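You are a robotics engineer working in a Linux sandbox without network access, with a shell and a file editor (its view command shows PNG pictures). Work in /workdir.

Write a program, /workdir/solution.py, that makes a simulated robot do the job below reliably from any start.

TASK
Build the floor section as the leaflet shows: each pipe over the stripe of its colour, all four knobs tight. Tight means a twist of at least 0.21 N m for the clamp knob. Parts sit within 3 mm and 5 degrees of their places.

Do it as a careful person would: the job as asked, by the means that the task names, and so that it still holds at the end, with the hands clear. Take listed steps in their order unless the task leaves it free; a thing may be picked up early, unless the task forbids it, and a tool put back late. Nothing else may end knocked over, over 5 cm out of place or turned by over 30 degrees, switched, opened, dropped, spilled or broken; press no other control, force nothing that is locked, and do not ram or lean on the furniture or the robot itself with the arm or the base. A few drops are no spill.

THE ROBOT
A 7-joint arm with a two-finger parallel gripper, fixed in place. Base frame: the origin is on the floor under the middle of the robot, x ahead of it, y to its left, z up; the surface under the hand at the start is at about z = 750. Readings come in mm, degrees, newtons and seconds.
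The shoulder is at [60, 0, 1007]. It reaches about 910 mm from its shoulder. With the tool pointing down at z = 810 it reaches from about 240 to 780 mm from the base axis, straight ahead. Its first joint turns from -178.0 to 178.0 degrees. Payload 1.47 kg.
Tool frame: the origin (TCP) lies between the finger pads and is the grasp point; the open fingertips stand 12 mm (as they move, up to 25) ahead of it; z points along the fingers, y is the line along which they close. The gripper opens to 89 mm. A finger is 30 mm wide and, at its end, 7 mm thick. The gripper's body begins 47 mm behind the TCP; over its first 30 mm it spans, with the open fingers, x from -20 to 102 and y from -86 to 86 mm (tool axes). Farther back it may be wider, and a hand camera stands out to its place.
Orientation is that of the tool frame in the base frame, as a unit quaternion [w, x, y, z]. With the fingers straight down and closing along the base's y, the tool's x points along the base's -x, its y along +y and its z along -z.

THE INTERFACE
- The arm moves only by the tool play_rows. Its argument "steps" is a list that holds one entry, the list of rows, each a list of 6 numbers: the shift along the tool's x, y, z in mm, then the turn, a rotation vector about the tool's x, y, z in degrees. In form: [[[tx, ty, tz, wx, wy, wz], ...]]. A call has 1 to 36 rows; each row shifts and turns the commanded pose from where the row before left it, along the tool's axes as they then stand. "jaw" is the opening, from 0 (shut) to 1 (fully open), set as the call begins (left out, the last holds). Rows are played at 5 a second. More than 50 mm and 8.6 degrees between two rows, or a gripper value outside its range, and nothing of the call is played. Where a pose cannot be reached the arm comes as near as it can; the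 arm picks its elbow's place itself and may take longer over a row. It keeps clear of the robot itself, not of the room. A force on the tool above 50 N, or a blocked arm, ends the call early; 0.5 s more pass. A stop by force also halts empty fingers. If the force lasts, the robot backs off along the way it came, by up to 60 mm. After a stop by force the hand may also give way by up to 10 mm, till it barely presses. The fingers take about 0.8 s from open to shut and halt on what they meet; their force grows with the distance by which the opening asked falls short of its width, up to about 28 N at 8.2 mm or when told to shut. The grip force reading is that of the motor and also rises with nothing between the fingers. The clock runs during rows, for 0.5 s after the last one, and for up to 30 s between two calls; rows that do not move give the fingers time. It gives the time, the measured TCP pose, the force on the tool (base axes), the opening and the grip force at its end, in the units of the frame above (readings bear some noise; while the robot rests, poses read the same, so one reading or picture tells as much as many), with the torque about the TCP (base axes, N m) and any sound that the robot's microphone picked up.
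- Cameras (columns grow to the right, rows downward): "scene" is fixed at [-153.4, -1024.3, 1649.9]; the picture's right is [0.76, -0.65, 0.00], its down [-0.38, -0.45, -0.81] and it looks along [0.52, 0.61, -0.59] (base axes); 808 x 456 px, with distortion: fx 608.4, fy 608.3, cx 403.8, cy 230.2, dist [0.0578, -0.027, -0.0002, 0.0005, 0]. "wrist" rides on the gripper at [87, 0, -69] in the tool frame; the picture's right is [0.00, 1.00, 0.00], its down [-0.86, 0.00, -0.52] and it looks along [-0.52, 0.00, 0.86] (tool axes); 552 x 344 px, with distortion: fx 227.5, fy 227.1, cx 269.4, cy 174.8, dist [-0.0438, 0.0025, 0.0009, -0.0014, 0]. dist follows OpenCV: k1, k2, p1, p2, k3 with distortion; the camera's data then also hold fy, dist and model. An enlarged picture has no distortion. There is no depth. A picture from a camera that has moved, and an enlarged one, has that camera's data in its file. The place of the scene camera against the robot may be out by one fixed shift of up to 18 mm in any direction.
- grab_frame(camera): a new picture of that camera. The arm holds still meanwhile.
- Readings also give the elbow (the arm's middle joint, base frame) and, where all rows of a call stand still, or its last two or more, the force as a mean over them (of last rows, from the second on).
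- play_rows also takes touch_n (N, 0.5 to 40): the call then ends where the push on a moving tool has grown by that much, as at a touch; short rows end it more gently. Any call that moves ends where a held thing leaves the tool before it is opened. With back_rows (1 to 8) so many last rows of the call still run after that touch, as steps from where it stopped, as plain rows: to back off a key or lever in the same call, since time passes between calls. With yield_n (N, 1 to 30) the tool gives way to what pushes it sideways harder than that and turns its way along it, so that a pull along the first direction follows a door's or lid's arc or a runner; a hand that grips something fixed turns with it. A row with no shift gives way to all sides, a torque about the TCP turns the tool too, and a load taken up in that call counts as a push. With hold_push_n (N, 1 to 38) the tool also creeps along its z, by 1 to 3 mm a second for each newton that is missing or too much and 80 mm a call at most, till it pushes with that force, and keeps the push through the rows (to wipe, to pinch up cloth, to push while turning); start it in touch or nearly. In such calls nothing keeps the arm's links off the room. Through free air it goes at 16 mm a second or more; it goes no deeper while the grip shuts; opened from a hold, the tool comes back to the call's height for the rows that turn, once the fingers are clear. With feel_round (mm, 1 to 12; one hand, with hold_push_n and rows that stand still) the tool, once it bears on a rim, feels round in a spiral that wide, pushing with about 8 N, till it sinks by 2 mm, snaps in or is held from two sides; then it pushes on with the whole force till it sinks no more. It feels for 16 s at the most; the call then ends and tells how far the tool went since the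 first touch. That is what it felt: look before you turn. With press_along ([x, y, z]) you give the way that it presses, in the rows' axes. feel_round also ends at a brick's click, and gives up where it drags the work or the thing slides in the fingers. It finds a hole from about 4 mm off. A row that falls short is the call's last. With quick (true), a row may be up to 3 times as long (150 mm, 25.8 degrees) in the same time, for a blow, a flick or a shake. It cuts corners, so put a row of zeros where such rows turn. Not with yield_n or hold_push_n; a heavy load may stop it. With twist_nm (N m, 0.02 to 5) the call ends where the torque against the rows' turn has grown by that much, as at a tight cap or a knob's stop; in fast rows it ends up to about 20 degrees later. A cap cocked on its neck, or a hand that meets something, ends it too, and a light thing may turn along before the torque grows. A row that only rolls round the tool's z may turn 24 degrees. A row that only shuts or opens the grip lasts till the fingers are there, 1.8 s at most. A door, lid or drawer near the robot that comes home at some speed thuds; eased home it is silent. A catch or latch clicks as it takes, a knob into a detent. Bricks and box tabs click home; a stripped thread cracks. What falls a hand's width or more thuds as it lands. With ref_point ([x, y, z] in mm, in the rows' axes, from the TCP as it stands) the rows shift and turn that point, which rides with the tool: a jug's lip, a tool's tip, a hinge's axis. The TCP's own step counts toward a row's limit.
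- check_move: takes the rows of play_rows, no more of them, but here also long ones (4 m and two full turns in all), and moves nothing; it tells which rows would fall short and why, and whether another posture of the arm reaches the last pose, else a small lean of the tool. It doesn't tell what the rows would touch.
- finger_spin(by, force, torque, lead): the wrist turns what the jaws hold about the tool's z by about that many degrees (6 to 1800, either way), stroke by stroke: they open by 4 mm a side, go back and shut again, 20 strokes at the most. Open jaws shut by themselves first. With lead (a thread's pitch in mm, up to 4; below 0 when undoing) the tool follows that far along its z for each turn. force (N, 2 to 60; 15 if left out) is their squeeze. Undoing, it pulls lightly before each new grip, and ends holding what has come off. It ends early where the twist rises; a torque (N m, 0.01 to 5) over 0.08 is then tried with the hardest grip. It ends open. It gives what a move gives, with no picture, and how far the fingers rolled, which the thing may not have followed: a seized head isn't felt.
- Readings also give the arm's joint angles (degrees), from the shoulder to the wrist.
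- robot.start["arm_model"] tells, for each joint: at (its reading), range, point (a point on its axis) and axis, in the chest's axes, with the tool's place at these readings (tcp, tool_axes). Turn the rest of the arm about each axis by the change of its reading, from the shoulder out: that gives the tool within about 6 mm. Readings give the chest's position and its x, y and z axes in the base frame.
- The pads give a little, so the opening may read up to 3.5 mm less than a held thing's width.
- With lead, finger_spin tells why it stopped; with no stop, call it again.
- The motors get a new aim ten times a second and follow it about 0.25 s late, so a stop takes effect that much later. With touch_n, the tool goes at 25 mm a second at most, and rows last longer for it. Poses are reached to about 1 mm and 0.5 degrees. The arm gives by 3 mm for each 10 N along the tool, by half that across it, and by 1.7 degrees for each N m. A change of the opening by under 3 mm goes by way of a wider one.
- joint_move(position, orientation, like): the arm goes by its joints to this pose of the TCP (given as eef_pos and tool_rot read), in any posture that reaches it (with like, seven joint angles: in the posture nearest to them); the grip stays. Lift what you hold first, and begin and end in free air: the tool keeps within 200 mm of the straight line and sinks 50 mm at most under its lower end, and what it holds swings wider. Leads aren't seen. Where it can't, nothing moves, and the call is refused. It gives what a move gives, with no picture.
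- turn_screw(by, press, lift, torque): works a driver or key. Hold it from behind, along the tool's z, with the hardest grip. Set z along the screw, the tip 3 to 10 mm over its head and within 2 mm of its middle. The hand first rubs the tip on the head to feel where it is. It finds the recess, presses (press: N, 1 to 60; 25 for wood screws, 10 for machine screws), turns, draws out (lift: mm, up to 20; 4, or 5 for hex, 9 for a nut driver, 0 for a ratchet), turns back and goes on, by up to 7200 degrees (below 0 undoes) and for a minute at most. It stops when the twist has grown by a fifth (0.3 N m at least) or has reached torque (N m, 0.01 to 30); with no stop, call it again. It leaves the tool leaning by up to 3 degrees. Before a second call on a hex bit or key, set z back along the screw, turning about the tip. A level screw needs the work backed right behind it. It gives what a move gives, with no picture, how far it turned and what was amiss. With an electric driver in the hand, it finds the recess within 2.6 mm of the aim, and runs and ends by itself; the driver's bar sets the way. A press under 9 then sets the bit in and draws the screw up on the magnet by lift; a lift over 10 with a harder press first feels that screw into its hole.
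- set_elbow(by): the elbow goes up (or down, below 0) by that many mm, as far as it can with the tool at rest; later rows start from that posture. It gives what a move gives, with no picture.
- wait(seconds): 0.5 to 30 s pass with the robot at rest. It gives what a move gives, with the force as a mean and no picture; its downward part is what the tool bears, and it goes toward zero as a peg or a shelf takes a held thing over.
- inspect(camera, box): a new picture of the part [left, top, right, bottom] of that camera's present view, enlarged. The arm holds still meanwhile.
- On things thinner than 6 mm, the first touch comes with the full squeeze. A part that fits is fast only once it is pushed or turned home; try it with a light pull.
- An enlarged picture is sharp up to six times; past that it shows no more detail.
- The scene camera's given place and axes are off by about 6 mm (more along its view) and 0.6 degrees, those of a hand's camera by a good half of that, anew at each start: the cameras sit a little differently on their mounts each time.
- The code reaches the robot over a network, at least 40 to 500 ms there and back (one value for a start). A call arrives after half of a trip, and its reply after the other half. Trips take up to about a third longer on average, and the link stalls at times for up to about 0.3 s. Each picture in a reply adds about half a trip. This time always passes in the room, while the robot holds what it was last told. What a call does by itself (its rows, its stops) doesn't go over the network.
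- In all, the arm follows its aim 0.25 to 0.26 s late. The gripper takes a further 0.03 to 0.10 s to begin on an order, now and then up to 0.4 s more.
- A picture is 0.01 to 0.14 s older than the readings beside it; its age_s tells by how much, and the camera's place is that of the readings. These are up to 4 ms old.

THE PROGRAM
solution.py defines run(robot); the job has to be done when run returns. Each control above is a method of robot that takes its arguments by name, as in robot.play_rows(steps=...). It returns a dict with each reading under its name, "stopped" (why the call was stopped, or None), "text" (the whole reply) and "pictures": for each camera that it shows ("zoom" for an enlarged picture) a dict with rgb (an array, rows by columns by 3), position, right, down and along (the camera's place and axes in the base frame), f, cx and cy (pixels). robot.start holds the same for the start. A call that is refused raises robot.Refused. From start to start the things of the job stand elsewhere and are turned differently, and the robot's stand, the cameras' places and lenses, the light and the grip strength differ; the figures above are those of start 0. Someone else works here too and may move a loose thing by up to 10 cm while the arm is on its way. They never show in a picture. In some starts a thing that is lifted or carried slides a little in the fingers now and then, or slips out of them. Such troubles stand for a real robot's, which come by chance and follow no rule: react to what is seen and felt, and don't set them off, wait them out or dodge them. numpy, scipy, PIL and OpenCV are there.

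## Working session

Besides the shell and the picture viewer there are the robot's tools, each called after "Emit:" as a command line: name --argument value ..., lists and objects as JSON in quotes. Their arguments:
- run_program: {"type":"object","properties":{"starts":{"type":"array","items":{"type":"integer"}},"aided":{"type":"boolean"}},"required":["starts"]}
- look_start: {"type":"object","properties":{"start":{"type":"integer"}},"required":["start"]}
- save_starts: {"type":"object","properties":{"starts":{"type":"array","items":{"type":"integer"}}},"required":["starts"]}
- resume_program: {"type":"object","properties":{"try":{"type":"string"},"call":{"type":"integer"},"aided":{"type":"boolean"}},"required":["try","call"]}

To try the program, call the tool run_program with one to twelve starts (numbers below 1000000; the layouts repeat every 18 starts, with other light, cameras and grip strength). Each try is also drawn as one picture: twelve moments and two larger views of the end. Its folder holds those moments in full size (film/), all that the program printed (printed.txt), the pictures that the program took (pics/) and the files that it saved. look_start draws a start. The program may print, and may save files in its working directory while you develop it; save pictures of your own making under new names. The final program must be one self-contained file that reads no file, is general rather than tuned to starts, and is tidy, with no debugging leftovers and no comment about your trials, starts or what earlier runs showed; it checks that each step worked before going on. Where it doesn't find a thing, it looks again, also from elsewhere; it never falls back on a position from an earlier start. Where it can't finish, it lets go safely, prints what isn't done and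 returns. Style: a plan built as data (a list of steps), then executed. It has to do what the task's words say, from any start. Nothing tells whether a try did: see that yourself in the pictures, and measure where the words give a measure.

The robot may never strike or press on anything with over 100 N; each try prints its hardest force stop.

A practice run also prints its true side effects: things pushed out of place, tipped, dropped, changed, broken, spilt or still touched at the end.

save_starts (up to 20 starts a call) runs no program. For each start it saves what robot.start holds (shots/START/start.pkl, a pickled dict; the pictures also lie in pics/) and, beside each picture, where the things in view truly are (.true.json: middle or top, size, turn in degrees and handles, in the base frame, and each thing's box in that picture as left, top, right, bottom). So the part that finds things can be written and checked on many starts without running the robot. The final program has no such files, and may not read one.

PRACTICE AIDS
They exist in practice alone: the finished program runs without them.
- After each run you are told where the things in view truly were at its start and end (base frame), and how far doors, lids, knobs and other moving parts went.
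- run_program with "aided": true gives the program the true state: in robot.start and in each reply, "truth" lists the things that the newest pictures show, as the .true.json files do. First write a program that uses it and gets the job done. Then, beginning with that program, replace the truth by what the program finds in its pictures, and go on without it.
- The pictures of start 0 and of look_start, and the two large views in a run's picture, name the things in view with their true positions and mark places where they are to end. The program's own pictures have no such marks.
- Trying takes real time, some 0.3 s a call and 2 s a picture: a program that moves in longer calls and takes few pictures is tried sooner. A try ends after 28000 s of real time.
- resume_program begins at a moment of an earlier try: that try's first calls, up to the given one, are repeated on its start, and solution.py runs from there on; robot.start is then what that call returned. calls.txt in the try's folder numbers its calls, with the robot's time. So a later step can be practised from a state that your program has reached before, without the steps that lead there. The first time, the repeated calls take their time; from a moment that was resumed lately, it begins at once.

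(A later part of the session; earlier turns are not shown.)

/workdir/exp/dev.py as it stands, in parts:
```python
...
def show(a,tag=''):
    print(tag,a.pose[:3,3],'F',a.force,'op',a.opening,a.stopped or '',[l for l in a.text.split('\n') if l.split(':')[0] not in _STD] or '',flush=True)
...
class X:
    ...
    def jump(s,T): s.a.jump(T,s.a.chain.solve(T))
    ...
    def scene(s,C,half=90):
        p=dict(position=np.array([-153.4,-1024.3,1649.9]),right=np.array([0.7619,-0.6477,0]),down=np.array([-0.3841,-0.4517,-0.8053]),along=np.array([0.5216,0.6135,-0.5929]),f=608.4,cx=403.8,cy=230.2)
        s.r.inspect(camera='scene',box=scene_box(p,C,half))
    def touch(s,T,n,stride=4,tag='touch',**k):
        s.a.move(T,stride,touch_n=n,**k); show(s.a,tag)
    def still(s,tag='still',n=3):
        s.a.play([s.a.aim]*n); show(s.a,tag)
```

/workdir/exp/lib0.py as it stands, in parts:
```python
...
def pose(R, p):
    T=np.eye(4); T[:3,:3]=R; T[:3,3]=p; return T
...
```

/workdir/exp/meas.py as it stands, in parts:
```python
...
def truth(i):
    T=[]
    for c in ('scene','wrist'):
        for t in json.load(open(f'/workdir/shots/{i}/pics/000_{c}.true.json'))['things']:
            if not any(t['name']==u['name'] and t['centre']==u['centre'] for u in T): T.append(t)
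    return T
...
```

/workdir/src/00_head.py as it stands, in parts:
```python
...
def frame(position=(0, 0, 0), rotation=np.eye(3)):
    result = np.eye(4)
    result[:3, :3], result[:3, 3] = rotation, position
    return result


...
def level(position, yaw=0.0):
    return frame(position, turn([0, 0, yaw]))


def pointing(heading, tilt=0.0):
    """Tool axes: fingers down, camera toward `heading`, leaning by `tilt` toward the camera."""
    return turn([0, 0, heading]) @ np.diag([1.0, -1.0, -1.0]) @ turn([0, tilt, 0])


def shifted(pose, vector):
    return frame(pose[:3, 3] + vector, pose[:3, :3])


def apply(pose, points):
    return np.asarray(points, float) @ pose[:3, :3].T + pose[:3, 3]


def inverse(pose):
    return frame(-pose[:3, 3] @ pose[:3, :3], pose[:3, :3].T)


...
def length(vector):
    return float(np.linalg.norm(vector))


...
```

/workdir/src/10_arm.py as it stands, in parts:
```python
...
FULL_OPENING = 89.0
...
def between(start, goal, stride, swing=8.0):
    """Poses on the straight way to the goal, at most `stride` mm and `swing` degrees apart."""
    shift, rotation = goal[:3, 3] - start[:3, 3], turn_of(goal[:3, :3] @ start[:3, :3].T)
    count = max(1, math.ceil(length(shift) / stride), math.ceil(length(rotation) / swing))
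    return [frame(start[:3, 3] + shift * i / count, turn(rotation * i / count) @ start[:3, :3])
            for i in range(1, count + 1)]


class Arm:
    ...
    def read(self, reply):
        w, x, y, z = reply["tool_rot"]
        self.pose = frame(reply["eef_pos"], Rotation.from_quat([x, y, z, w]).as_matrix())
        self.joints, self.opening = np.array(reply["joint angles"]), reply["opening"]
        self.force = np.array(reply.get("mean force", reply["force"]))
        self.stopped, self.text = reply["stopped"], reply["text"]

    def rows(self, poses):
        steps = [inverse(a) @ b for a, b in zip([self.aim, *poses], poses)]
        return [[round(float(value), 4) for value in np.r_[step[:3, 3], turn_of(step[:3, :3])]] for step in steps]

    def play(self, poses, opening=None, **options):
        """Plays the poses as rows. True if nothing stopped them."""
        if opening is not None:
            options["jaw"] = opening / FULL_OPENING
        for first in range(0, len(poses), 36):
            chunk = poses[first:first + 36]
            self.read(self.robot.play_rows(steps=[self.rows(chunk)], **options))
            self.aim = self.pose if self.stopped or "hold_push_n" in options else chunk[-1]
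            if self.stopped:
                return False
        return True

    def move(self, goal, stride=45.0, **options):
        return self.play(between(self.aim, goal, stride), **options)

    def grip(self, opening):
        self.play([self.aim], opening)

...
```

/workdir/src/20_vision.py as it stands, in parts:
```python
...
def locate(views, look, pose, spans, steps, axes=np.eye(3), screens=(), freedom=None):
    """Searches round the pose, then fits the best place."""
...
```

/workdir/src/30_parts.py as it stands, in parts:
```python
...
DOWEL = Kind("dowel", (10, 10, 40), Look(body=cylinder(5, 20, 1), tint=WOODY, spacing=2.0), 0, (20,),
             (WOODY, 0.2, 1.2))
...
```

```bash
cd /workdir && cat exp/build.sh exp/dev.py exp/e4.py exp/e3.py exp/lib0.py exp/meas.py exp/det.py exp/vis0.py exp/mont.py
```

```text
cd /workdir; cat src/*.py "$@" > solution.py; python3 -m py_compile solution.py

import time as _time, pickle
np.set_printoptions(suppress=True,linewidth=200,precision=1)
_STD=('clock','eef_pos','tool_rot','force','moment','opening','grasp_force','joint angles','elbow','chest position','chest axes',"joints allow a turn about the tool's z of",'mean force')
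def show(a,tag=''):
    print(tag,a.pose[:3,3],'F',a.force,'op',a.opening,a.stopped or '',[l for l in a.text.split('\n') if l.split(':')[0] not in _STD] or '',flush=True)
CAM=np.array([87,0,-69.])
def view_pose(C,hd,tilt,dist,ang=18):
    R=pointing(hd,tilt); d=np.array([-math.sin(math.radians(ang)),0,math.cos(math.radians(ang))])
    return frame(np.array(C,float)-R@(CAM+d*dist),R)
def box_at(T,X,half):
    Y=(np.array(X)-(T[:3,3]+T[:3,:3]@CAM))@T[:3,:3]
    u=269.4+227.5*Y[1]/(Y@[-.517,0,.856]); v=174.8+227.5*(Y@[-.856,0,-.517])/(Y@[-.517,0,.856]); h=227.5*half/(Y@[-.517,0,.856])
    return [int(max(0,u-h)),int(max(0,v-h*.62)),int(min(552,u+h)),int(min(344,v+h*.62))]
def scene_box(p,X,half):
    Y=np.array(X)-p['position']; z=Y@p['along']; u=p['cx']+p['f']*(Y@p['right'])/z; v=p['cy']+p['f']*(Y@p['down'])/z; h=p['f']*half/z
    return [int(max(0,u-h)),int(max(0,v-h*.56)),int(min(808,u+h)),int(min(456,v+h*.56))]
class X:
    def __init__(s,robot,err=None):
        s.r=robot; s.a=Arm(robot); s.err=np.zeros(6) if err is None else np.array(err)
    def jump(s,T): s.a.jump(T,s.a.chain.solve(T))
    def look(s,C,half): return View(s.r.inspect(camera='wrist',box=box_at(s.a.pose,C,half))['pictures']['zoom'],s.err)
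    def scene(s,C,half=90):
        p=dict(position=np.array([-153.4,-1024.3,1649.9]),right=np.array([0.7619,-0.6477,0]),down=np.array([-0.3841,-0.4517,-0.8053]),along=np.array([0.5216,0.6135,-0.5929]),f=608.4,cx=403.8,cy=230.2)
        s.r.inspect(camera='scene',box=scene_box(p,C,half))
    def touch(s,T,n,stride=4,tag='touch',**k):
        s.a.move(T,stride,touch_n=n,**k); show(s.a,tag)
    def still(s,tag='still',n=3):
        s.a.play([s.a.aim]*n); show(s.a,tag)
def run(robot):
    x=X(robot,[-0.58,0.32,-0.32,-0.08,-0.14,0.14]); a=x.a
    B=level([566.63,-47.31,778],-85.28)
    a.grip(0); show(a,'shut')
    for p,z in [((566,-47),778),((330,-330),750),((660,-420),750),((330,480),750)]:
        T=frame([*p,z+25+15],pointing(40 if z>760 else a.chain.bearing(np.array(p))))
        x.jump(shifted(T,[0,0,100])); a.move(T); x.still('free')
        x.touch(shifted(T,[0,0,-25]),3); x.still(); 
        a.move(shifted(a.aim,[0,0,-1.5])); x.still('-1.5'); a.move(shifted(a.aim,[0,0,-1.5])); x.still('-3')
        a.move(shifted(T,[0,0,100])); show(a,'up'); print('  wanted',T[:3,3]+[0,0,100])
    # dowel
    D=np.array([474,250,770.]); R=pointing(0)
    x.jump(frame(D+[0,0,110],R)); a.grip(24)
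    v=x.look(D+[0,0,0],40); f=locate([v],DOWEL.look,level(D-[0,0,2.3]),[6,6,0,0,0,0],[.7,.7,1,1,1,1]); print('dowel',f)
    G=frame([*f.pose[:2,3],750+23+24.8],R); a.move(shifted(G,[0,0,30])); x.touch(G,5); a.grip(0); show(a,'grip'); g=a.pose[:3,3]-f.pose[:3,3]; print(g)
    a.move(shifted(G,[0,0,130])); x.still('lifted')
    x.look(apply(a.pose,[0,0,28]),28); x.scene(a.pose[:3,3]-[0,0,20])
    H=apply(B,[-125,-60,0]); R2=pointing(0)
    T=frame(H+[g[0],g[1],23+24.8+6],R2); x.jump(shifted(T,[0,0,120])); a.move(T); x.still('over'); print('  wanted',T[:3,3])
    x.look(apply(a.pose,[0,0,35]),28)
    x.touch(shifted(T,[0,0,-28]),4); x.still()
    x.touch(shifted(T,[0,0,-28]),8); x.still()
    x.touch(shifted(T,[0,0,-30]),10); x.still(); x.scene(H+[0,0,20])
    a.grip(20); a.move(shifted(T,[0,0,15])); a.grip(0)
    x.touch(shifted(T,[0,0,-25]),4,tag='top'); x.touch(shifted(T,[0,0,-25]),10); x.touch(shifted(T,[0,0,-25]),15); x.still()
    a.move(shifted(T,[0,0,120])); x.scene(H+[0,0,20])
    # push the base sideways
    S=frame(apply(B,[0,-95-25,-12])+[0,0,25],pointing(95)); x.jump(shifted(S,[0,0,150])); a.move(S)
    x.touch(shifted(S,[22,0,0]),5,tag='side'); x.touch(shifted(S,[28,0,0]),20,tag='side'); x.still(); a.move(S); a.move(shifted(S,[0,0,150]))
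def run(robot):
    a=Arm(robot)
    b=[t for t in robot.start['truth'] if 'base' in t['name']][0]; bx,by=b['centre'][:2]
    BOX=[109,12,429,212]
    def go(T):
        if a.kin.ik(T) is None: print('noik',T[:3,3].round()); return False
        try: a.jump(T)
        except robot.Refused as e: print('refused',T[:3,3].round(),e); return False
        return True
    go(view_pose([470,20,774],0,12,430,16)); a.pic([60,0,480,215])
    for hd,tilt,d in [(0,0,250),(115,5,300),(-115,5,220)]:
        go(view_pose([bx,by,774],hd,tilt,d)); a.pic(box_at(None,a.T,[bx,by,774],150))
    tiles=[(300,-240),(300,-440),(520,-440),(700,-440),(700,-240),(520,-240),(300,0),(300,240),(300,460),(520,460),(680,460),(700,240),(520,240)]
    for x,dy in tiles:
        for tilt in ([16,24,32] if x>400 else [16,8,0,-8,-16] ):
            T=view_pose([x,by+dy,765],0,tilt,360,16)
            w=T[:3,3]-247*T[:3,2]
            if math.hypot(w[0]-60,w[1])<270: continue
            if go(T): a.pic(BOX); break
    go(view_pose([bx+190,by,860],0,25,330,16)); a.pic([40,0,500,215])
    pickle.dump([{k:v for k,v in p.items() if k!='rgb'} for p in a.log],open('meta.pkl','wb'))
import math, time, pickle
import numpy as np, cv2
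from scipy.spatial.transform import Rotation as Rot

def pose(R, p):
    T=np.eye(4); T[:3,:3]=R; T[:3,3]=p; return T
def down(heading, tilt=0.0):
    h=math.radians(heading)
    R=np.array([[math.cos(h),math.sin(h),0],[math.sin(h),-math.cos(h),0],[0,0,-1.0]])
    return R@Rot.from_euler('y',tilt,degrees=True).as_matrix()
class Kin:
    def __init__(s,start):
        m=start['arm_model']; s.q0=np.radians(m['at']); s.lim=np.radians(m['range'])
        C=np.array(start['chest axes']).T; c=np.array(start['chest position'])
        s.pt=np.array(m['point'])@C.T+c; s.ax=np.array(m['axis'])@C.T
        s.ax/=np.linalg.norm(s.ax,axis=1)[:,None]
        s.T0=pose(Rot.from_matrix(C@np.array(m['tool_axes']).T).as_matrix(), C@m['tcp']+c)
    def fk(s,q):
        R=np.eye(3); t=np.zeros(3); P=np.zeros((7,3)); A=np.zeros((7,3))
        for i in range(7):
            P[i]=R@s.pt[i]+t; A[i]=R@s.ax[i]
            Ri=cv2.Rodrigues(A[i]*(q[i]-s.q0[i]))[0]
            R=Ri@R; t=Ri@(t-P[i])+P[i]
        return pose(R,t)@s.T0,P,A
    def ik(s,T,q=None):
        if q is None:
            az=math.atan2(T[1,3],T[0,3]-s.pt[0][0]); hd=math.atan2(T[1,0],T[0,0])
            q=np.array([az,0.1,0,1.7,0,1.3,(az-hd+math.pi)%(2*math.pi)-math.pi])
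        q=q.copy()
        for it in range(60):
            F,P,A=s.fk(q)
            e=np.r_[(T[:3,3]-F[:3,3])/300,cv2.Rodrigues(T[:3,:3]@F[:3,:3].T)[0].ravel(),-0.1*q[2]]
            J=np.vstack([np.cross(A,F[:3,3]-P).T/300,A.T,[0,0,.1,0,0,0,0]])
            if np.abs(e[:6]).max()<1e-3: return q
            dq=np.linalg.solve(J.T@J+1e-3*np.eye(7),J.T@e)
            q=np.clip(q+dq*min(1,0.4/np.abs(dq).max()),s.lim[:,0],s.lim[:,1])
        return None
class Arm:
    def __init__(s,robot):
        s.r=robot; s.kin=Kin(robot.start); s.take(robot.start); s.log=[]; s.t0=time.time()
    def take(s,r):
        if 'eef_pos' in r:
            s.last=r; w,x,y,z=r['tool_rot']; s.T=pose(Rot.from_quat([x,y,z,w]).as_matrix(),r['eef_pos'])
        return r
    def show(s,tag=''):
        r=s.last; print(tag,f"rt{time.time()-s.t0:.0f}",r['clock'],r['eef_pos'],r['tool_rot'],'F',r['force'],'M',r['moment'],'op',r['opening'],r['grasp_force'],r['joint angles'],r['stopped'],[l for l in r['text'].split('\n') if l.split(':')[0] not in ('clock','eef_pos','tool_rot','force','moment','opening','grasp_force','joint angles','elbow','chest position','chest axes',"joints allow a turn about the tool's z of")],flush=True)
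    def jump(s,T):
        q=s.kin.ik(T); x,y,z,w=Rot.from_matrix(T[:3,:3]).as_quat()
        return s.take(s.r.joint_move(position=T[:3,3].tolist(),orientation=[w,x,y,z],like=np.degrees(q).tolist()))
    def rows(s,T,step=40,turn=8,A=None):
        A=s.T if A is None else A
        rv=Rot.from_matrix(A[:3,:3].T@T[:3,:3]).as_rotvec(); d=T[:3,3]-A[:3,3]
        n=max(1,math.ceil(np.linalg.norm(d)/step),math.ceil(np.degrees(np.linalg.norm(rv))/turn))
        out=[]
        for i in range(n):
            R=A[:3,:3]@Rot.from_rotvec(rv*i/n).as_matrix()
            out.append(np.r_[R.T@d/n,np.degrees(rv)/n].tolist())
        return out
    def move(s,T,step=40,**k):
        return s.take(s.r.play_rows(steps=[s.rows(T,step)],**k))
    def jaw(s,mm,n=1):
        return s.take(s.r.play_rows(steps=[[[0]*6]*n],jaw=mm/89))
    def pic(s,box=None,cam='wrist',tag=''):
        r=s.r.grab_frame(camera=cam) if box is None else s.r.inspect(camera=cam,box=box)
        p=list(r['pictures'].values())[0]; p=dict(p); p['T']=s.T.copy(); p['tag']=tag; p['truth']=r.get('truth'); s.log.append(p); return p
    def save(s):
        pickle.dump(s.log,open('log.pkl','wb'))
CAM=np.array([87,0,-69.])
def view_pose(C,hd,tilt,dist,ang=18):
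    R=down(hd,tilt); d=np.array([-math.sin(math.radians(ang)),0,math.cos(math.radians(ang))])
    return pose(R,np.array(C,float)-R@(CAM+d*dist))
def box_at(p,T,X,half):
    Y=(np.array(X)-(T[:3,3]+T[:3,:3]@CAM))@T[:3,:3]
    u=269.4+227.5*Y[1]/(Y@[-.517,0,.856]); v=174.8+227.5*(Y@[-.856,0,-.517])/(Y@[-.517,0,.856]); h=227.5*half/(Y@[-.517,0,.856])
    return [int(max(0,u-h)),int(max(0,v-h*.62)),int(min(552,u+h)),int(min(344,v+h*.62))]
def scene_box(p,X,half):
    Y=np.array(X)-p['position']; z=Y@p['along']; u=p['cx']+p['f']*(Y@p['right'])/z; v=p['cy']+p['f']*(Y@p['down'])/z; h=p['f']*half/z
    return [int(max(0,u-h)),int(max(0,v-h*.56)),int(min(808,u+h)),int(min(456,v+h*.56))]
import sys,glob,pickle,json
exec(open('/workdir/src/00_head.py').read()+open('/workdir/src/20_vision.py').read())
from vis0 import load
from PIL import Image
np.set_printoptions(suppress=True,linewidth=200,precision=2)
BASE=Look([(rectangle(-100,100,y,y+12,0),-np.array([0,1.,0]),-np.array([0,1.,0])) for y in(-24,12)],spacing=3)
def calibrate(views,pose):
    err=np.zeros(6)
    own=[locate([v],BASE,pose,[14,14,0,0,0,2],[1.5,1.5,1,1,1,1],freedom=[9,9,9,0,0,3]).pose for v in views]
    for reach in (1.5,1,1):
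        for v in views: v.correct(err)
        tr=[trace(v,BASE,o,reach) for v,o in zip(views,own)]
        def res(x):
            for v in views: v.correct(x[:6])
            P=nudged(pose,np.r_[x[6:9],0,0,x[9]])
            return np.concatenate([misfit(v,P,t)+x[10] for v,t in zip(views,tr)]+[x[:3]/3,x[3:6]/.35])
        x=least_squares(res,np.r_[err,np.zeros(5)],loss='soft_l1',f_scale=.5).x
        r=res(x); err=x[:6]; pose=nudged(pose,np.r_[x[6:9],0,0,x[9]]); own=[pose]*len(views)
    return err,pose,np.median(abs(r)),x[10]
def truth(i):
    T=[]
    for c in ('scene','wrist'):
        for t in json.load(open(f'/workdir/shots/{i}/pics/000_{c}.true.json'))['things']:
            if not any(t['name']==u['name'] and t['centre']==u['centre'] for u in T): T.append(t)
    return T
RUNS={int(d.split('start')[1]):d for d in glob.glob('/workdir/runs/00[78]_*')}
if __name__=='__main__':
  cal={}
  for i,d in sorted(RUNS.items()):
    V=[View(load(f),np.zeros(6)) for f in sorted(glob.glob(d+'/pics/*zoom.png'))[:4]]
    b=truth(i)[0]; err,P,r,bias=calibrate(V,level(b['centre'][:2]+[776],b['yaw']))
    m=pickle.load(open(d+'/meta.pkl','rb'))
    mount=np.mean([(inverse(p['T'])@v.camera)[:3,3] for p,v in zip(m,V)],0)
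    print(i,err,P[:3,3]-(b['centre'][:2]+[750]),round(yaw_of(P)-b['yaw'],2),round(r,3),round(bias,2),mount)
    cal[i]=(err,P)
  pickle.dump(cal,open('/workdir/exp/cal.pkl','wb'))
import sys,glob,pickle,json,time
exec(''.join(open(f'/workdir/src/{n}.py').read() for n in('00_head','20_vision','30_parts','35_find')))
from vis0 import load
from meas import truth,RUNS
np.set_printoptions(suppress=True,linewidth=200,precision=1)
cal=pickle.load(open('/workdir/exp/cal.pkl','rb'))
def setup(i):
    err,P=cal[i]; fs=sorted(glob.glob(RUNS[i]+'/pics/*zoom.png'))
    V=[View(load(f),err) for f in fs]
    for v in V: v.eye[2]+=778-P[2,3]
    P=shifted(P,[0,0,778-P[2,3]])
    return V,P
if __name__=='__main__':
  for i in ([int(a) for a in sys.argv[2:]] or sorted(RUNS)):
    V,P=setup(i); V=V[4:-1]; y=P[1,3]
    ch=Chart((160,y-620),(860,y+620))
    cols=np.concatenate([ch.colour(v,750)[::5,::5].reshape(-1,3) for v in V]); cols=cols[np.isfinite(cols[:,0])]
    tc=np.median(cols-cols.mean(1,keepdims=True),0)+np.median(cols.mean(1))
    screens=[Box(P,[-150,-95,-28],[150,95,0])]; tr=truth(i); out=f'{i} '; t0=time.time()
    for k,n in KIT.items():
        ps=Finder(V,tc,list(screens)).find(k,ch,0.3)
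        if k is JOIST or k is BATTEN or k is KNOB or 'pipe' in k.name: screens+=[p.box() for p in ps[:n]]
        if sys.argv[1]!='all' and sys.argv[1] not in k.name: continue
        T=[t for t in tr if t['name'].endswith(k.name)]
        def e(p):
            d=min([length(p.pose[:3,3]-t['centre']) for t in T] or [99]); return f'{p.support:.2f}'+('L' if not p.upright() else '')+('' if d<4 or (k in(KNOB,BATTEN) and p in ps[:n]) else f'!({p.pose[0,3]:.0f},{p.pose[1,3]:.0f})')
        out+=f'|{k.name[:3]} '+' '.join(e(p) for p in ps[:n])+(' / '+' '.join(e(p) for p in ps[n:n+2]) if ps[n:] else '')
    print(out,f'{time.time()-t0:.0f}s',flush=True)
import json,glob,numpy as np,cv2,pickle,math
from PIL import Image
from scipy.spatial.transform import Rotation as Rot
from scipy.optimize import least_squares
from scipy.ndimage import map_coordinates
def load(f):
    j=json.load(open(f[:-4]+'.json')); j['rgb']=np.array(Image.open(f).convert('RGB'))
    for k in('position','right','down','along'): j[k]=np.array(j[k],float)
    return j
def cam(p,d=np.zeros(6)):
    R=Rot.from_matrix(np.c_[p['right'],p['down'],p['along']]).as_matrix()
    return R@Rot.from_rotvec(np.radians(d[3:6])).as_matrix(), p['position']+R@d[:3]
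def proj(p,X,d=np.zeros(6)):
    R,c=cam(p,d); Y=(np.asarray(X)-c)@R
    return Y[...,:2]/Y[...,2:]*p['f']+[p['cx'],p['cy']]
def back(p,uv,z,d=np.zeros(6)):
    R,c=cam(p,d); uv=np.asarray(uv,float)
    v=np.concatenate([(uv-[p['cx'],p['cy']])/p['f'],np.ones(uv.shape[:-1]+(1,))],-1)@R.T
    return c+v*((z-c[2])/v[...,2:])
def ortho(p,c,yaw,w,h,z,res,d=np.zeros(6)):
    u,v=np.meshgrid((np.arange(int(w/res))-w/res/2+.5)*res,(np.arange(int(h/res))-h/res/2+.5)*res)
    a=math.radians(yaw); X=np.stack([c[0]+u*math.cos(a)+v*math.sin(a),c[1]+u*math.sin(a)-v*math.cos(a),0*u+z],-1)
    m=proj(p,X,d).astype(np.float32); return cv2.remap(p['rgb'],m[...,0],m[...,1],cv2.INTER_CUBIC)
import sys,glob
from PIL import Image, ImageDraw
def mont(fs,out,cols=3,scale=1.0):
    ims=[Image.open(f).convert('RGB') for f in fs]
    w=int(max(i.size[0] for i in ims)*scale); h=int(max(i.size[1] for i in ims)*scale)
    W=Image.new('RGB',(w*cols,h*((len(ims)+cols-1)//cols)))
    for j,(i,f) in enumerate(zip(ims,fs)):
        i=i.resize((int(i.size[0]*scale),int(i.size[1]*scale)),Image.LANCZOS)
        ImageDraw.Draw(i).text((3,3),f.split('/')[-1][:-4],fill=(0,255,255))
        W.paste(i,((j%cols)*w,(j//cols)*h))
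    W.save(out)
if __name__=='__main__':
    mont(sys.argv[3:],'/workdir/pics/m.png',int(sys.argv[1]),float(sys.argv[2]))
```

View /workdir/start0/pics/000_scene.png

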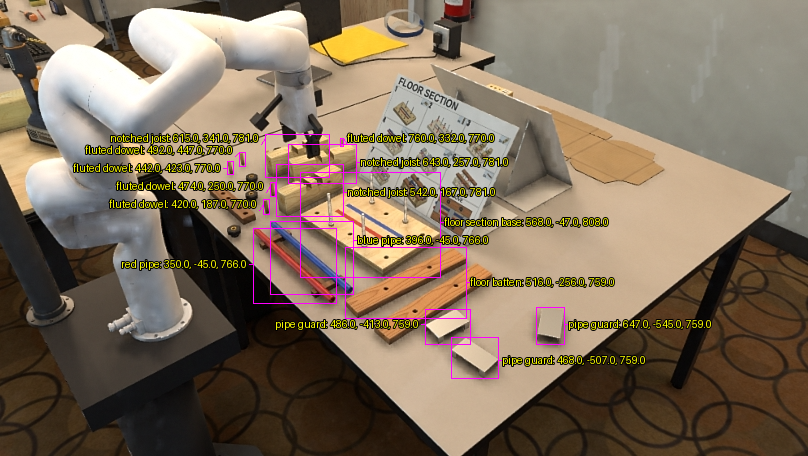

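View /workdir/start0/pics/000_wrist.png

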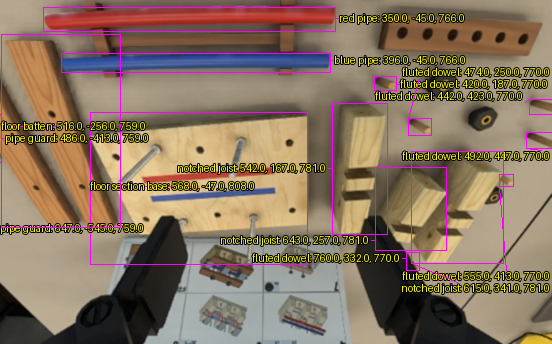

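```bash
cd /workdir && python3 - <<'E'
import sys; sys.path.insert(0,'exp')
from meas import truth
for t in truth(0): print(t)
E
```

```text
{'name': 'floor section base', 'centre': [568.0, -47.0, 808.0], 'size': [300.0, 190.0, 117.0], 'yaw': -85.0, 'tilt': 0, 'foot_top_z': [750.0, 867.0], 'box': [300, 172, 440, 277]}
{'name': 'fluted dowel', 'centre': [420.0, 187.0, 770.0], 'size': [10.0, 10.0, 40.0], 'yaw': 3.0, 'tilt': 0, 'foot_top_z': [750.0, 790.0], 'box': [263, 199, 269, 214]}
{'name': 'fluted dowel', 'centre': [442.0, 423.0, 770.0], 'size': [10.0, 10.0, 40.0], 'yaw': -107.0, 'tilt': 0, 'foot_top_z': [750.0, 790.0], 'box': [227, 161, 233, 174]}
{'name': 'fluted dowel', 'centre': [760.0, 332.0, 770.0], 'size': [10.0, 10.0, 40.0], 'yaw': -59.0, 'tilt': 0, 'foot_top_z': [750.0, 790.0], 'box': [340, 138, 343, 146]}
{'name': 'fluted dowel', 'centre': [492.0, 447.0, 770.0], 'size': [10.0, 10.0, 40.0], 'yaw': 45.0, 'tilt': 0, 'foot_top_z': [750.0, 790.0], 'box': [239, 152, 245, 166]}
{'name': 'fluted dowel', 'centre': [474.0, 250.0, 770.0], 'size': [10.0, 10.0, 40.0], 'yaw': 153.0, 'tilt': 0, 'foot_top_z': [750.0, 790.0], 'box': [270, 182, 275, 196]}
{'name': 'fluted dowel', 'centre': [555.0, 413.0, 770.0], 'size': [10.0, 10.0, 40.0], 'yaw': -50.0, 'tilt': 0, 'foot_top_z': [750.0, 790.0]}
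{'name': 'notched joist', 'centre': [542.0, 167.0, 781.0], 'size': [38.0, 186.0, 63.0], 'yaw': -86.0, 'tilt': 0, 'foot_top_z': [750.0, 813.0], 'box': [276, 164, 343, 216]}
{'name': 'pipe guard', 'centre': [486.0, -413.0, 759.0], 'size': [44.0, 80.0, 19.0], 'yaw': -95.0, 'tilt': 0, 'foot_top_z': [750.0, 768.0], 'box': [425, 309, 470, 344]}
{'name': 'notched joist', 'centre': [643.0, 257.0, 781.0], 'size': [38.0, 186.0, 63.0], 'yaw': 78.0, 'tilt': 0, 'foot_top_z': [750.0, 813.0], 'box': [288, 144, 356, 183]}
{'name': 'pipe guard', 'centre': [647.0, -545.0, 759.0], 'size': [44.0, 80.0, 19.0], 'yaw': 123.0, 'tilt': 0, 'foot_top_z': [750.0, 768.0], 'box': [536, 307, 564, 344]}
{'name': 'notched joist', 'centre': [615.0, 341.0, 781.0], 'size': [38.0, 186.0, 63.0], 'yaw': -92.0, 'tilt': 0, 'foot_top_z': [750.0, 813.0], 'box': [265, 134, 329, 177]}
{'name': 'pipe guard', 'centre': [468.0, -507.0, 759.0], 'size': [44.0, 80.0, 19.0], 'yaw': 6.0, 'tilt': 0, 'foot_top_z': [750.0, 768.0], 'box': [451, 337, 498, 378]}
{'name': 'red pipe', 'centre': [350.0, -45.0, 766.0], 'size': [320.0, 16.0, 16.0], 'yaw': -90.0, 'tilt': 0, 'foot_top_z': [758.0, 774.0], 'box': [253, 228, 336, 303]}
{'name': 'blue pipe', 'centre': [396.0, -45.0, 766.0], 'size': [320.0, 16.0, 16.0], 'yaw': -90.0, 'tilt': 0, 'foot_top_z': [758.0, 774.0], 'box': [270, 221, 353, 294]}
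{'name': 'floor batten', 'centre': [516.0, -256.0, 759.0], 'size': [300.0, 50.0, 18.0], 'yaw': -4.0, 'tilt': 0, 'foot_top_z': [750.0, 768.0], 'box': [345, 247, 466, 318]}
```

```bash
cd /workdir && python3 - <<'E'
s=open('src/10_arm.py').read()
old=s[s.index('    def play(self'):s.index('    def move(self')]
new='''    def play(self, poses, opening=None, **options):
        """Plays the poses as rows. True if nothing stopped them."""
        if opening is not None:
            options["jaw"] = opening / FULL_OPENING
        for first in range(0, len(poses), 36):
            path = [self.aim, *poses[first:first + 36]]
            self.read(self.robot.play_rows(steps=[self.rows(path)], **options))
            self.aim = self.pose if "hold_push_n" in options else path[-1]
            if self.stopped:
                self.aim = nearest_on(path, self.pose) if "row's line" in self.text else self.pose
                return False
        return True

'''
s=s.replace(old,new)
s=s.replace('''    def rows(self, poses):
        steps = [inverse(a) @ b for a, b in zip([self.aim, *poses], poses)]
''','''    @staticmethod
    def rows(path):
        steps = [inverse(a) @ b for a, b in zip(path, path[1:])]
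''')
s=s.replace('''class Arm:''','''def nearest_on(path, pose):
    """The pose on a path of rows that lies nearest to the given one."""
    poses = [point for a, b in zip(path, path[1:]) for point in [a, *between(a, b, 0.1)]]
    return min(poses, key=lambda point: length(point[:3, 3] - pose[:3, 3]))


class Arm:''')
open('src/10_arm.py','w').write(s)
s=open('exp/e4.py').read()
s=s.replace(",((330,-330),750),((660,-420),750),((330,480),750)]",",((330,-330),750)]")
open('exp/e4.py','w').write(s)
E
sh exp/build.sh exp/dev.py exp/e4.py
```

```text
(no output)
```

Emit:
run_program --starts '[0]'

```text
start 0: the program ran to its end; ended at 69 s after 58 calls; force stops 1, the hardest at 50 N; side effects: none; picture: runs/010_start0/film.png
truly, at the start (base frame, mm): floor section base middle [568.0, -47.0, 808.0], turned -85.0 degrees; fluted dowel middle [420.0, 187.0, 770.0], turned 3.0 degrees; fluted dowel middle [442.0, 423.0, 770.0], turned -107.0 degrees; fluted dowel middle [760.0, 332.0, 770.0], turned -59.0 degrees; fluted dowel middle [492.0, 447.0, 770.0], turned 45.0 degrees; fluted dowel middle [474.0, 250.0, 770.0], turned 153.0 degrees; fluted dowel middle [555.0, 413.0, 770.0], turned -50.0 degrees; notched joist middle [542.0, 167.0, 781.0], turned -86.0 degrees; pipe guard middle [486.0, -413.0, 759.0], turned -95.0 degrees; notched joist middle [643.0, 257.0, 781.0], turned 78.0 degrees; pipe guard middle [647.0, -545.0, 759.0], turned 123.0 degrees; notched joist middle [615.0, 341.0, 781.0], turned -92.0 degrees; pipe guard middle [468.0, -507.0, 759.0], turned 6.0 degrees; red pipe middle [350.0, -45.0, 766.0], turned -90.0 degrees; blue pipe middle [396.0, -45.0, 766.0], turned -90.0 degrees; floor batten middle [516.0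, -256.0, 759.0], turned -4.0 degrees
truly, at the end (base frame, mm): floor section base middle [583.0, 30.0, 808.0], turned -99.0 degrees; fluted dowel middle [420.0, 187.0, 770.0], turned 3.0 degrees; fluted dowel middle [442.0, 423.0, 770.0], turned -107.0 degrees; fluted dowel middle [492.0, 447.0, 770.0], turned 45.0 degrees; notched joist middle [552.0, 254.0, 781.0], turned -106.0 degrees; pipe guard middle [486.0, -413.0, 759.0], turned -95.0 degrees; notched joist middle [644.0, 269.0, 781.0], turned 75.0 degrees; pipe guard middle [647.0, -545.0, 759.0], turned 123.0 degrees; notched joist middle [615.0, 341.0, 781.0], turned -92.0 degrees; pipe guard middle [468.0, -507.0, 759.0], turned 6.0 degrees; red pipe middle [350.0, -45.0, 766.0], turned -90.0 degrees; blue pipe middle [396.0, -45.0, 766.0], turned -90.0 degrees; floor batten middle [516.0, -256.0, 759.0], turned -4.0 degrees; floor batten middle [519.0, -344.0, 759.0], turned 1.0 degrees; clamp knob middle [420.0, 265.0, 760.0], turned -30.0 degrees; clamp knob middle [311.0, 154.0, 760.0], turned 91.0 degrees
e now lies on the row's line, as far along as the tool got ['stops so far: 1, the hardest at 50 N', "stopped in row 3: the force on the tool changed by as much as was asked; the commanded pose now lies on the row's line, as far along as the tool got"]
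still [499.   74.1 820. ] F [-0.2  0.   0.4] op 0.3  ['stops so far: 1, the hardest at 50 N']
top [499.3  74.9 820.4] F [-0.9 -1.4  1.8] op 0.0 stopped in row 8: the force on the tool changed by as much as was asked; the commanded pose now lies on the row's line, as far along as the tool got ['stops so far: 1, the hardest at 50 N', "stopped in row 8: the force on the tool changed by as much as was asked; the commanded pose now lies on the row's line, as far along as the tool got"]
touch [499.7  74.5 820.2] F [ 0.5 -0.3  0.9] op 0.0 stopped in row 3: the force on the tool changed by as much as was asked; the commanded pose now lies on the row's line, as far along as the tool got ['stops so far: 1, the hardest at 50 N', "stopped in row 3: the force on the tool changed by as much as was asked; the commanded pose now lies on the row's line, as far along as the tool got"]
touch [499.5  73.9 820.1] F [-1.6  0.2  1.3] op 0.0 stopped in row 4: the force on the tool changed by as much as was asked; the commanded pose now lies on the row's line, as far along as the tool got ['stops so far: 1, the hardest at 50 N', "stopped in row 4: the force on the tool changed by as much as was asked; the commanded pose now lies on the row's line, as far along as the tool got"]
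still [499.   74.4 820.3] F [-0.9 -0.7  1.6] op 0.0  ['stops so far: 1, the hardest at 50 N']
side [453.8 -56.8 790.2] F [ 1.1 -0.8  0.1] op 0.0 stopped in row 4: the force on the tool changed by as much as was asked; the commanded pose now lies on the row's line, as far along as the tool got ['stops so far: 1, the hardest at 50 N', "stopped in row 4: the force on the tool changed by as much as was asked; the commanded pose now lies on the row's line, as far along as the tool got"]
side [456.5 -57.6 790.6] F [-0.3  0.1 -0.8] op 0.0 stopped in row 4: the force on the tool changed by as much as was asked; the commanded pose now lies on the row's line, as far along as the tool got ['stops so far: 1, the hardest at 50 N', "stopped in row 4: the force on the tool changed by as much as was asked; the commanded pose now lies on the row's line, as far along as the tool got"]
still [456.4 -57.6 791.5] F [-0.1  0.1 -0.1] op 0.0  ['stops so far: 1, the hardest at 50 N']
```

```bash
cd /workdir && cut -c1-230 runs/010_start0/printed.txt; cat runs/010_start0/calls.txt | cut -c1-150 | head -70; python3 exp/mont.py 3 0.8 runs/010_start0/pics/*zoom.png
```

```text
shut [460.4  45.7 994.7] F [ 0.   0.1 -0.1] op 0.0  
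free [565.5 -46.2 817.9] F [ 0.1 -0.3 -0.1] op 0.0  
touch [566.4 -47.  800.6] F [0.7 1.3 1.1] op 0.0 stopped in row 7: the force on the tool changed by as much as was asked; the commanded pose now lies on the row's line, as far along as the tool got ["stopped in row 7: the force on
still [566.3 -47.1 800.7] F [0.7 1.2 0.7] op 0.0  
-1.5 [566.6 -47.  800.4] F [0.6 1.  1.7] op 0.0  
-3 [566.7 -47.  800.3] F [-2.3  0.8  6.6] op 0.0  
up [565.7 -48.  919.9] F [-0.6 -0.4 -0.3] op 0.0  
  wanted [566. -47. 918.]
free [ 329.4 -329.9  789.9] F [-0.2 -0.1 -0.1] op 0.0  
touch [ 329.8 -329.3  774.5] F [-1.1 -0.6  1. ] op 0.0 stopped in row 6: the force on the tool changed by as much as was asked; the commanded pose now lies on the row's line, as far along as the tool got ["stopped in row 6: the fo
still [ 330.4 -329.8  774.4] F [-0.2  0.   0.3] op 0.0  
-1.5 [ 330.4 -329.8  774.3] F [-0.4  0.7  2.5] op 0.0  
-3 [ 330.4 -329.8  774.3] F [-0.4  1.   6.4] op 0.0  
up [ 329.4 -330.2  888.8] F [ 0.8  0.4 -0.5] op 0.0  
  wanted [ 330. -330.  890.]
dowel Fit(pose=array([[  1. ,   0. ,   0. , 472.1],
       [  0. ,   1. ,   0. , 252.8],
       [  0. ,   0. ,   1. , 767.7],
       [  0. ,   0. ,   0. ,   1. ]]), support=0.25862068965517243, count=58)
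touch [473.9 254.7 836.2] F [-0.5 -2.6  7.1] op 18.9 stopped in row 2: the force on the tool changed by as much as was asked; the commanded pose now lies on the row's line, as far along as the tool got ['stops so far: 1, the harde
grip [474.5 254.7 837.2] F [-0.5 -1.3  5.4] op 0.3  ['stops so far: 1, the hardest at 50 N']
[ 2.4  1.9 69.5]
lifted [473.2 253.6 935. ] F [ 0.2  0.1 -0.1] op 0.3  ['stops so far: 1, the hardest at 50 N']
over [497.5  72.2 831.9] F [-0.   0.1  0.1] op 0.3  ['stops so far: 1, the hardest at 50 N']
  wanted [498.9  74.2 831.8]
touch [498.6  73.2 820.5] F [ 0.3 -0.2 -0.4] op 0.3 stopped in row 5: the force on the tool changed by as much as was asked; the commanded pose now lies on the row's line, as far along as the tool got ['stops so far: 1, the hardes
still [498.7  73.3 820.6] F [-0.5 -0.1  0.4] op 0.3  ['stops so far: 1, the hardest at 50 N']
touch [499.5  73.9 820.3] F [-0.4 -1.1  0.5] op 0.3 stopped in row 3: the force on the tool changed by as much as was asked; the commanded pose now lies on the row's line, as far along as the tool got ['stops so far: 1, the hardes
still [499.8  73.8 820.4] F [ 0.2 -0.2  0.3] op 0.3  ['stops so far: 1, the hardest at 50 N']
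touch [500.5  74.3 820. ] F [-7.4 -1.2 11.2] op 0.3 stopped in row 3: the force on the tool changed by as much as was asked; the commanded pose now lies on the row's line, as far along as the tool got ['stops so far: 1, the hardes
still [499.   74.1 820. ] F [-0.2  0.   0.4] op 0.3  ['stops so far: 1, the hardest at 50 N']
top [499.3  74.9 820.4] F [-0.9 -1.4  1.8] op 0.0 stopped in row 8: the force on the tool changed by as much as was asked; the commanded pose now lies on the row's line, as far along as the tool got ['stops so far: 1, the hardest 
touch [499.7  74.5 820.2] F [ 0.5 -0.3  0.9] op 0.0 stopped in row 3: the force on the tool changed by as much as was asked; the commanded pose now lies on the row's line, as far along as the tool got ['stops so far: 1, the hardes
touch [499.5  73.9 820.1] F [-1.6  0.2  1.3] op 0.0 stopped in row 4: the force on the tool changed by as much as was asked; the commanded pose now lies on the row's line, as far along as the tool got ['stops so far: 1, the hardes
still [499.   74.4 820.3] F [-0.9 -0.7  1.6] op 0.0  ['stops so far: 1, the hardest at 50 N']
side [453.8 -56.8 790.2] F [ 1.1 -0.8  0.1] op 0.0 stopped in row 4: the force on the tool changed by as much as was asked; the commanded pose now lies on the row's line, as far along as the tool got ['stops so far: 1, the hardest
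side [456.5 -57.6 790.6] F [-0.3  0.1 -0.8] op 0.0 stopped in row 4: the force on the tool changed by as much as was asked; the commanded pose now lies on the row's line, as far along as the tool got ['stops so far: 1, the hardest
still [456.4 -57.6 791.5] F [-0.1  0.1 -0.1] op 0.0  ['stops so far: 1, the hardest at 50 N']
1 1.6 s play_rows
2 4.5 s joint_move
3 5.6 s play_rows
4 6.8 s play_rows
5 8.7 s play_rows
6 9.9 s play_rows
7 10.7 s play_rows
8 11.8 s play_rows
9 12.6 s play_rows
10 13.8 s play_rows
11 15.1 s play_rows
12 16.7 s joint_move
13 17.9 s play_rows
14 19.1 s play_rows
15 20.9 s play_rows
16 22.0 s play_rows
17 22.8 s play_rows
18 24.0 s play_rows
19 24.7 s play_rows
20 25.9 s play_rows
21 27.1 s play_rows
22 28.7 s joint_move
23 29.9 s play_rows
24 29.9 s inspect
25 32.5 s play_rows
26 33.5 s play_rows
27 34.7 s play_rows
28 35.9 s play_rows
29 37.0 s play_rows
30 37.1 s inspect
31 37.1 s inspect
32 38.6 s joint_move
33 39.8 s play_rows
34 40.9 s play_rows
35 41.0 s inspect
36 42.5 s play_rows
37 43.7 s play_rows
38 44.8 s play_rows
39 46.0 s play_rows
40 47.2 s play_rows
41 48.4 s play_rows
42 48.4 s inspect
43 49.6 s play_rows
44 50.4 s play_rows
45 51.4 s play_rows
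46 53.6 s play_rows
47 54.8 s play_rows
48 56.1 s play_rows
49 57.3 s play_rows
50 58.4 s play_rows
51 58.5 s inspect
52 61.5 s joint_move
53 62.8 s play_rows
54 64.2 s play_rows
55 65.5 s play_rows
56 66.6 s play_rows
57 67.4 s play_rows
58 68.8 s play_rows
```

View /workdir/runs/010_start0/film.png

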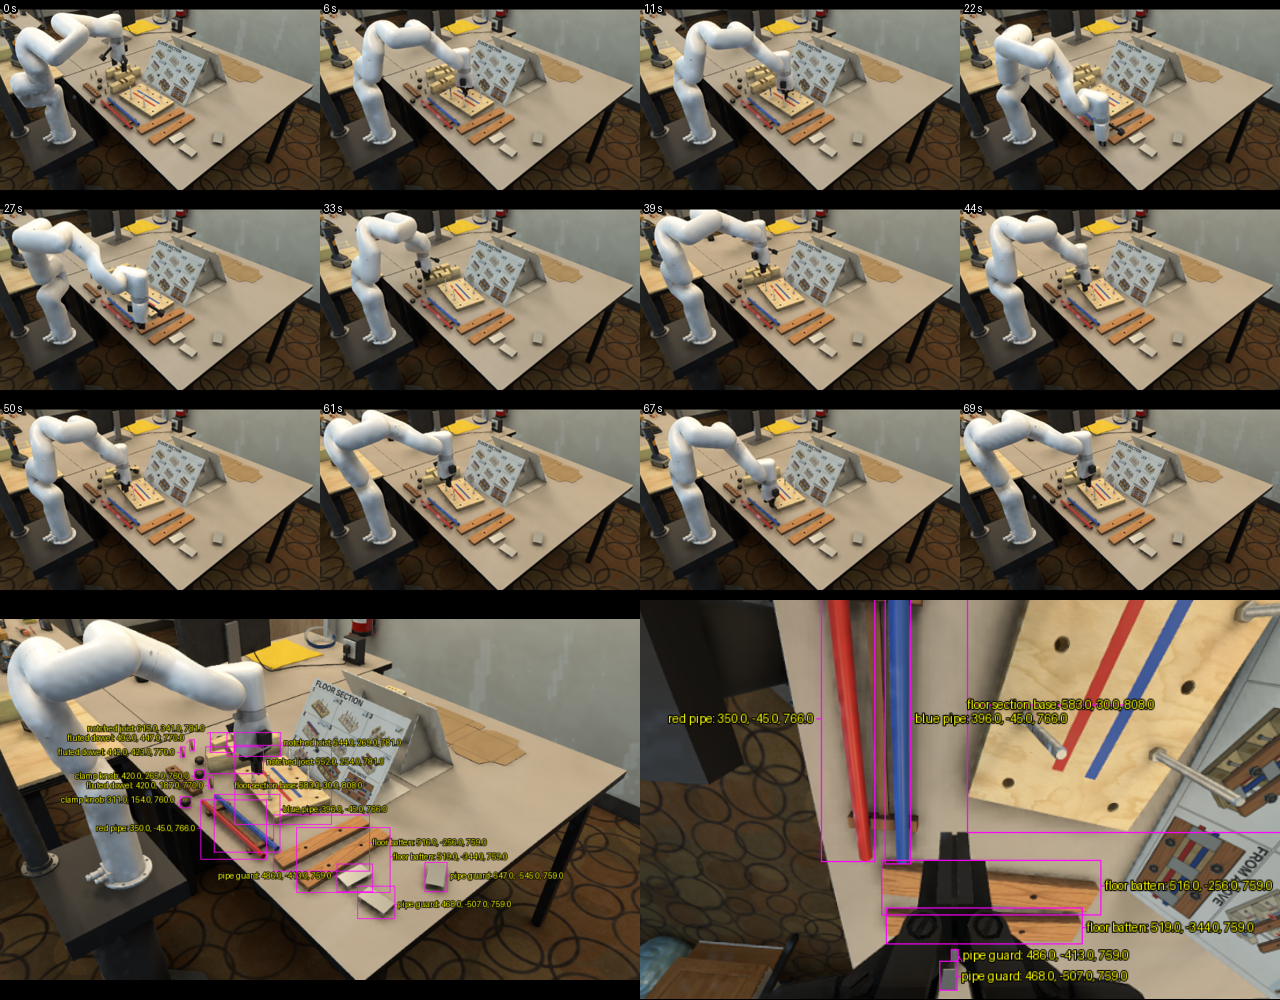

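```bash
cd /workdir && python3 - <<'E'
s=open('exp/dev.py').read()
s=s.replace("""a.stopped or '',[l for l in a.text.split('\\n') if l.split(':')[0] not in _STD] or ''""","""(a.stopped or '')[:60].replace('stopped in ','').replace('the force on the tool changed by as much as','touch'),[l for l in a.text.split('\\n') if l.split(':')[0] not in _STD and l!=a.stopped and 'stops so far' not in l] or ''""")
s=s.replace("""    def look(s""","""    def go(s,T,z=990):
        a=s.a; a.move(frame([*a.aim[:2,3],max(z,a.aim[2,3])],a.aim[:3,:3])); s.jump(frame([*T[:2,3],max(z,T[2,3])],T[:3,:3])); a.move(T)
    def look(s""")
open('exp/dev.py','w').write(s)
E
cat > exp/e4.py <<'E'
def run(robot):
    x=X(robot,[-0.58,0.32,-0.32,-0.08,-0.14,0.14]); a=x.a
    B=level([566.63,-47.31,776],-85.28)
    for D,hole,hd in [((474,250),(-125,-60),0),((420,187),(-125,60),45),((492,447),(0,-60),0)]:
        D=np.array([*D,770.]); R=pointing(0)
        x.go(frame(D+[0,0,110],R)); a.grip(24)
        v=x.look(D+[0,0,0],40); f=locate([v],DOWEL.look,level(D-[0,0,0]),[6,6,0,0,0,0],[.7,.7,1,1,1,1],freedom=[6,6,3,0,0,0]); print('dowel',f.pose[:3,3],f.support)
        G=frame([*f.pose[:2,3],750+23+24.8],R); a.move(shifted(G,[0,0,30])); x.touch(G,5); a.grip(0); show(a,'grip'); g=a.pose[:3,3]-f.pose[:3,3]; print(g)
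        a.move(shifted(G,[0,0,130])); x.still('lifted')
        x.look(apply(a.pose,[0,0,28]),28)
        H=apply(B,[*hole,0]); R2=pointing(hd)
        T=frame(H+[0,0,23+24.8+6],R2); x.go(T); x.still('over'); print('  wanted',T[:3,3])
        x.look(apply(a.pose,[0,0,35]),28)
        x.touch(shifted(T,[0,0,-26]),4); x.still()
        x.touch(shifted(T,[0,0,-26]),8); x.still()
        x.touch(shifted(T,[0,0,-27]),12); x.still(); x.scene(H+[0,0,20],60)
        a.grip(20); a.move(shifted(T,[0,0,15])); a.grip(0)
        x.touch(shifted(T,[0,0,-25]),4,tag='top'); x.touch(shifted(T,[0,0,-25]),10); x.touch(shifted(T,[0,0,-25]),20); x.still()
        a.move(shifted(T,[0,0,120])); x.scene(H+[0,0,20],60)
    S=frame(apply(B,[0,-95-25,-12])+[0,0,25],pointing(95)); x.go(S)
    x.touch(shifted(S,[22,0,0]),3,tag='side'); x.still(); x.touch(shifted(S,[28,0,0]),20,tag='side'); x.still(); a.move(S); a.move(shifted(S,[0,0,150]))
E
sh exp/build.sh exp/dev.py exp/e4.py
```

```text
(no output)
```

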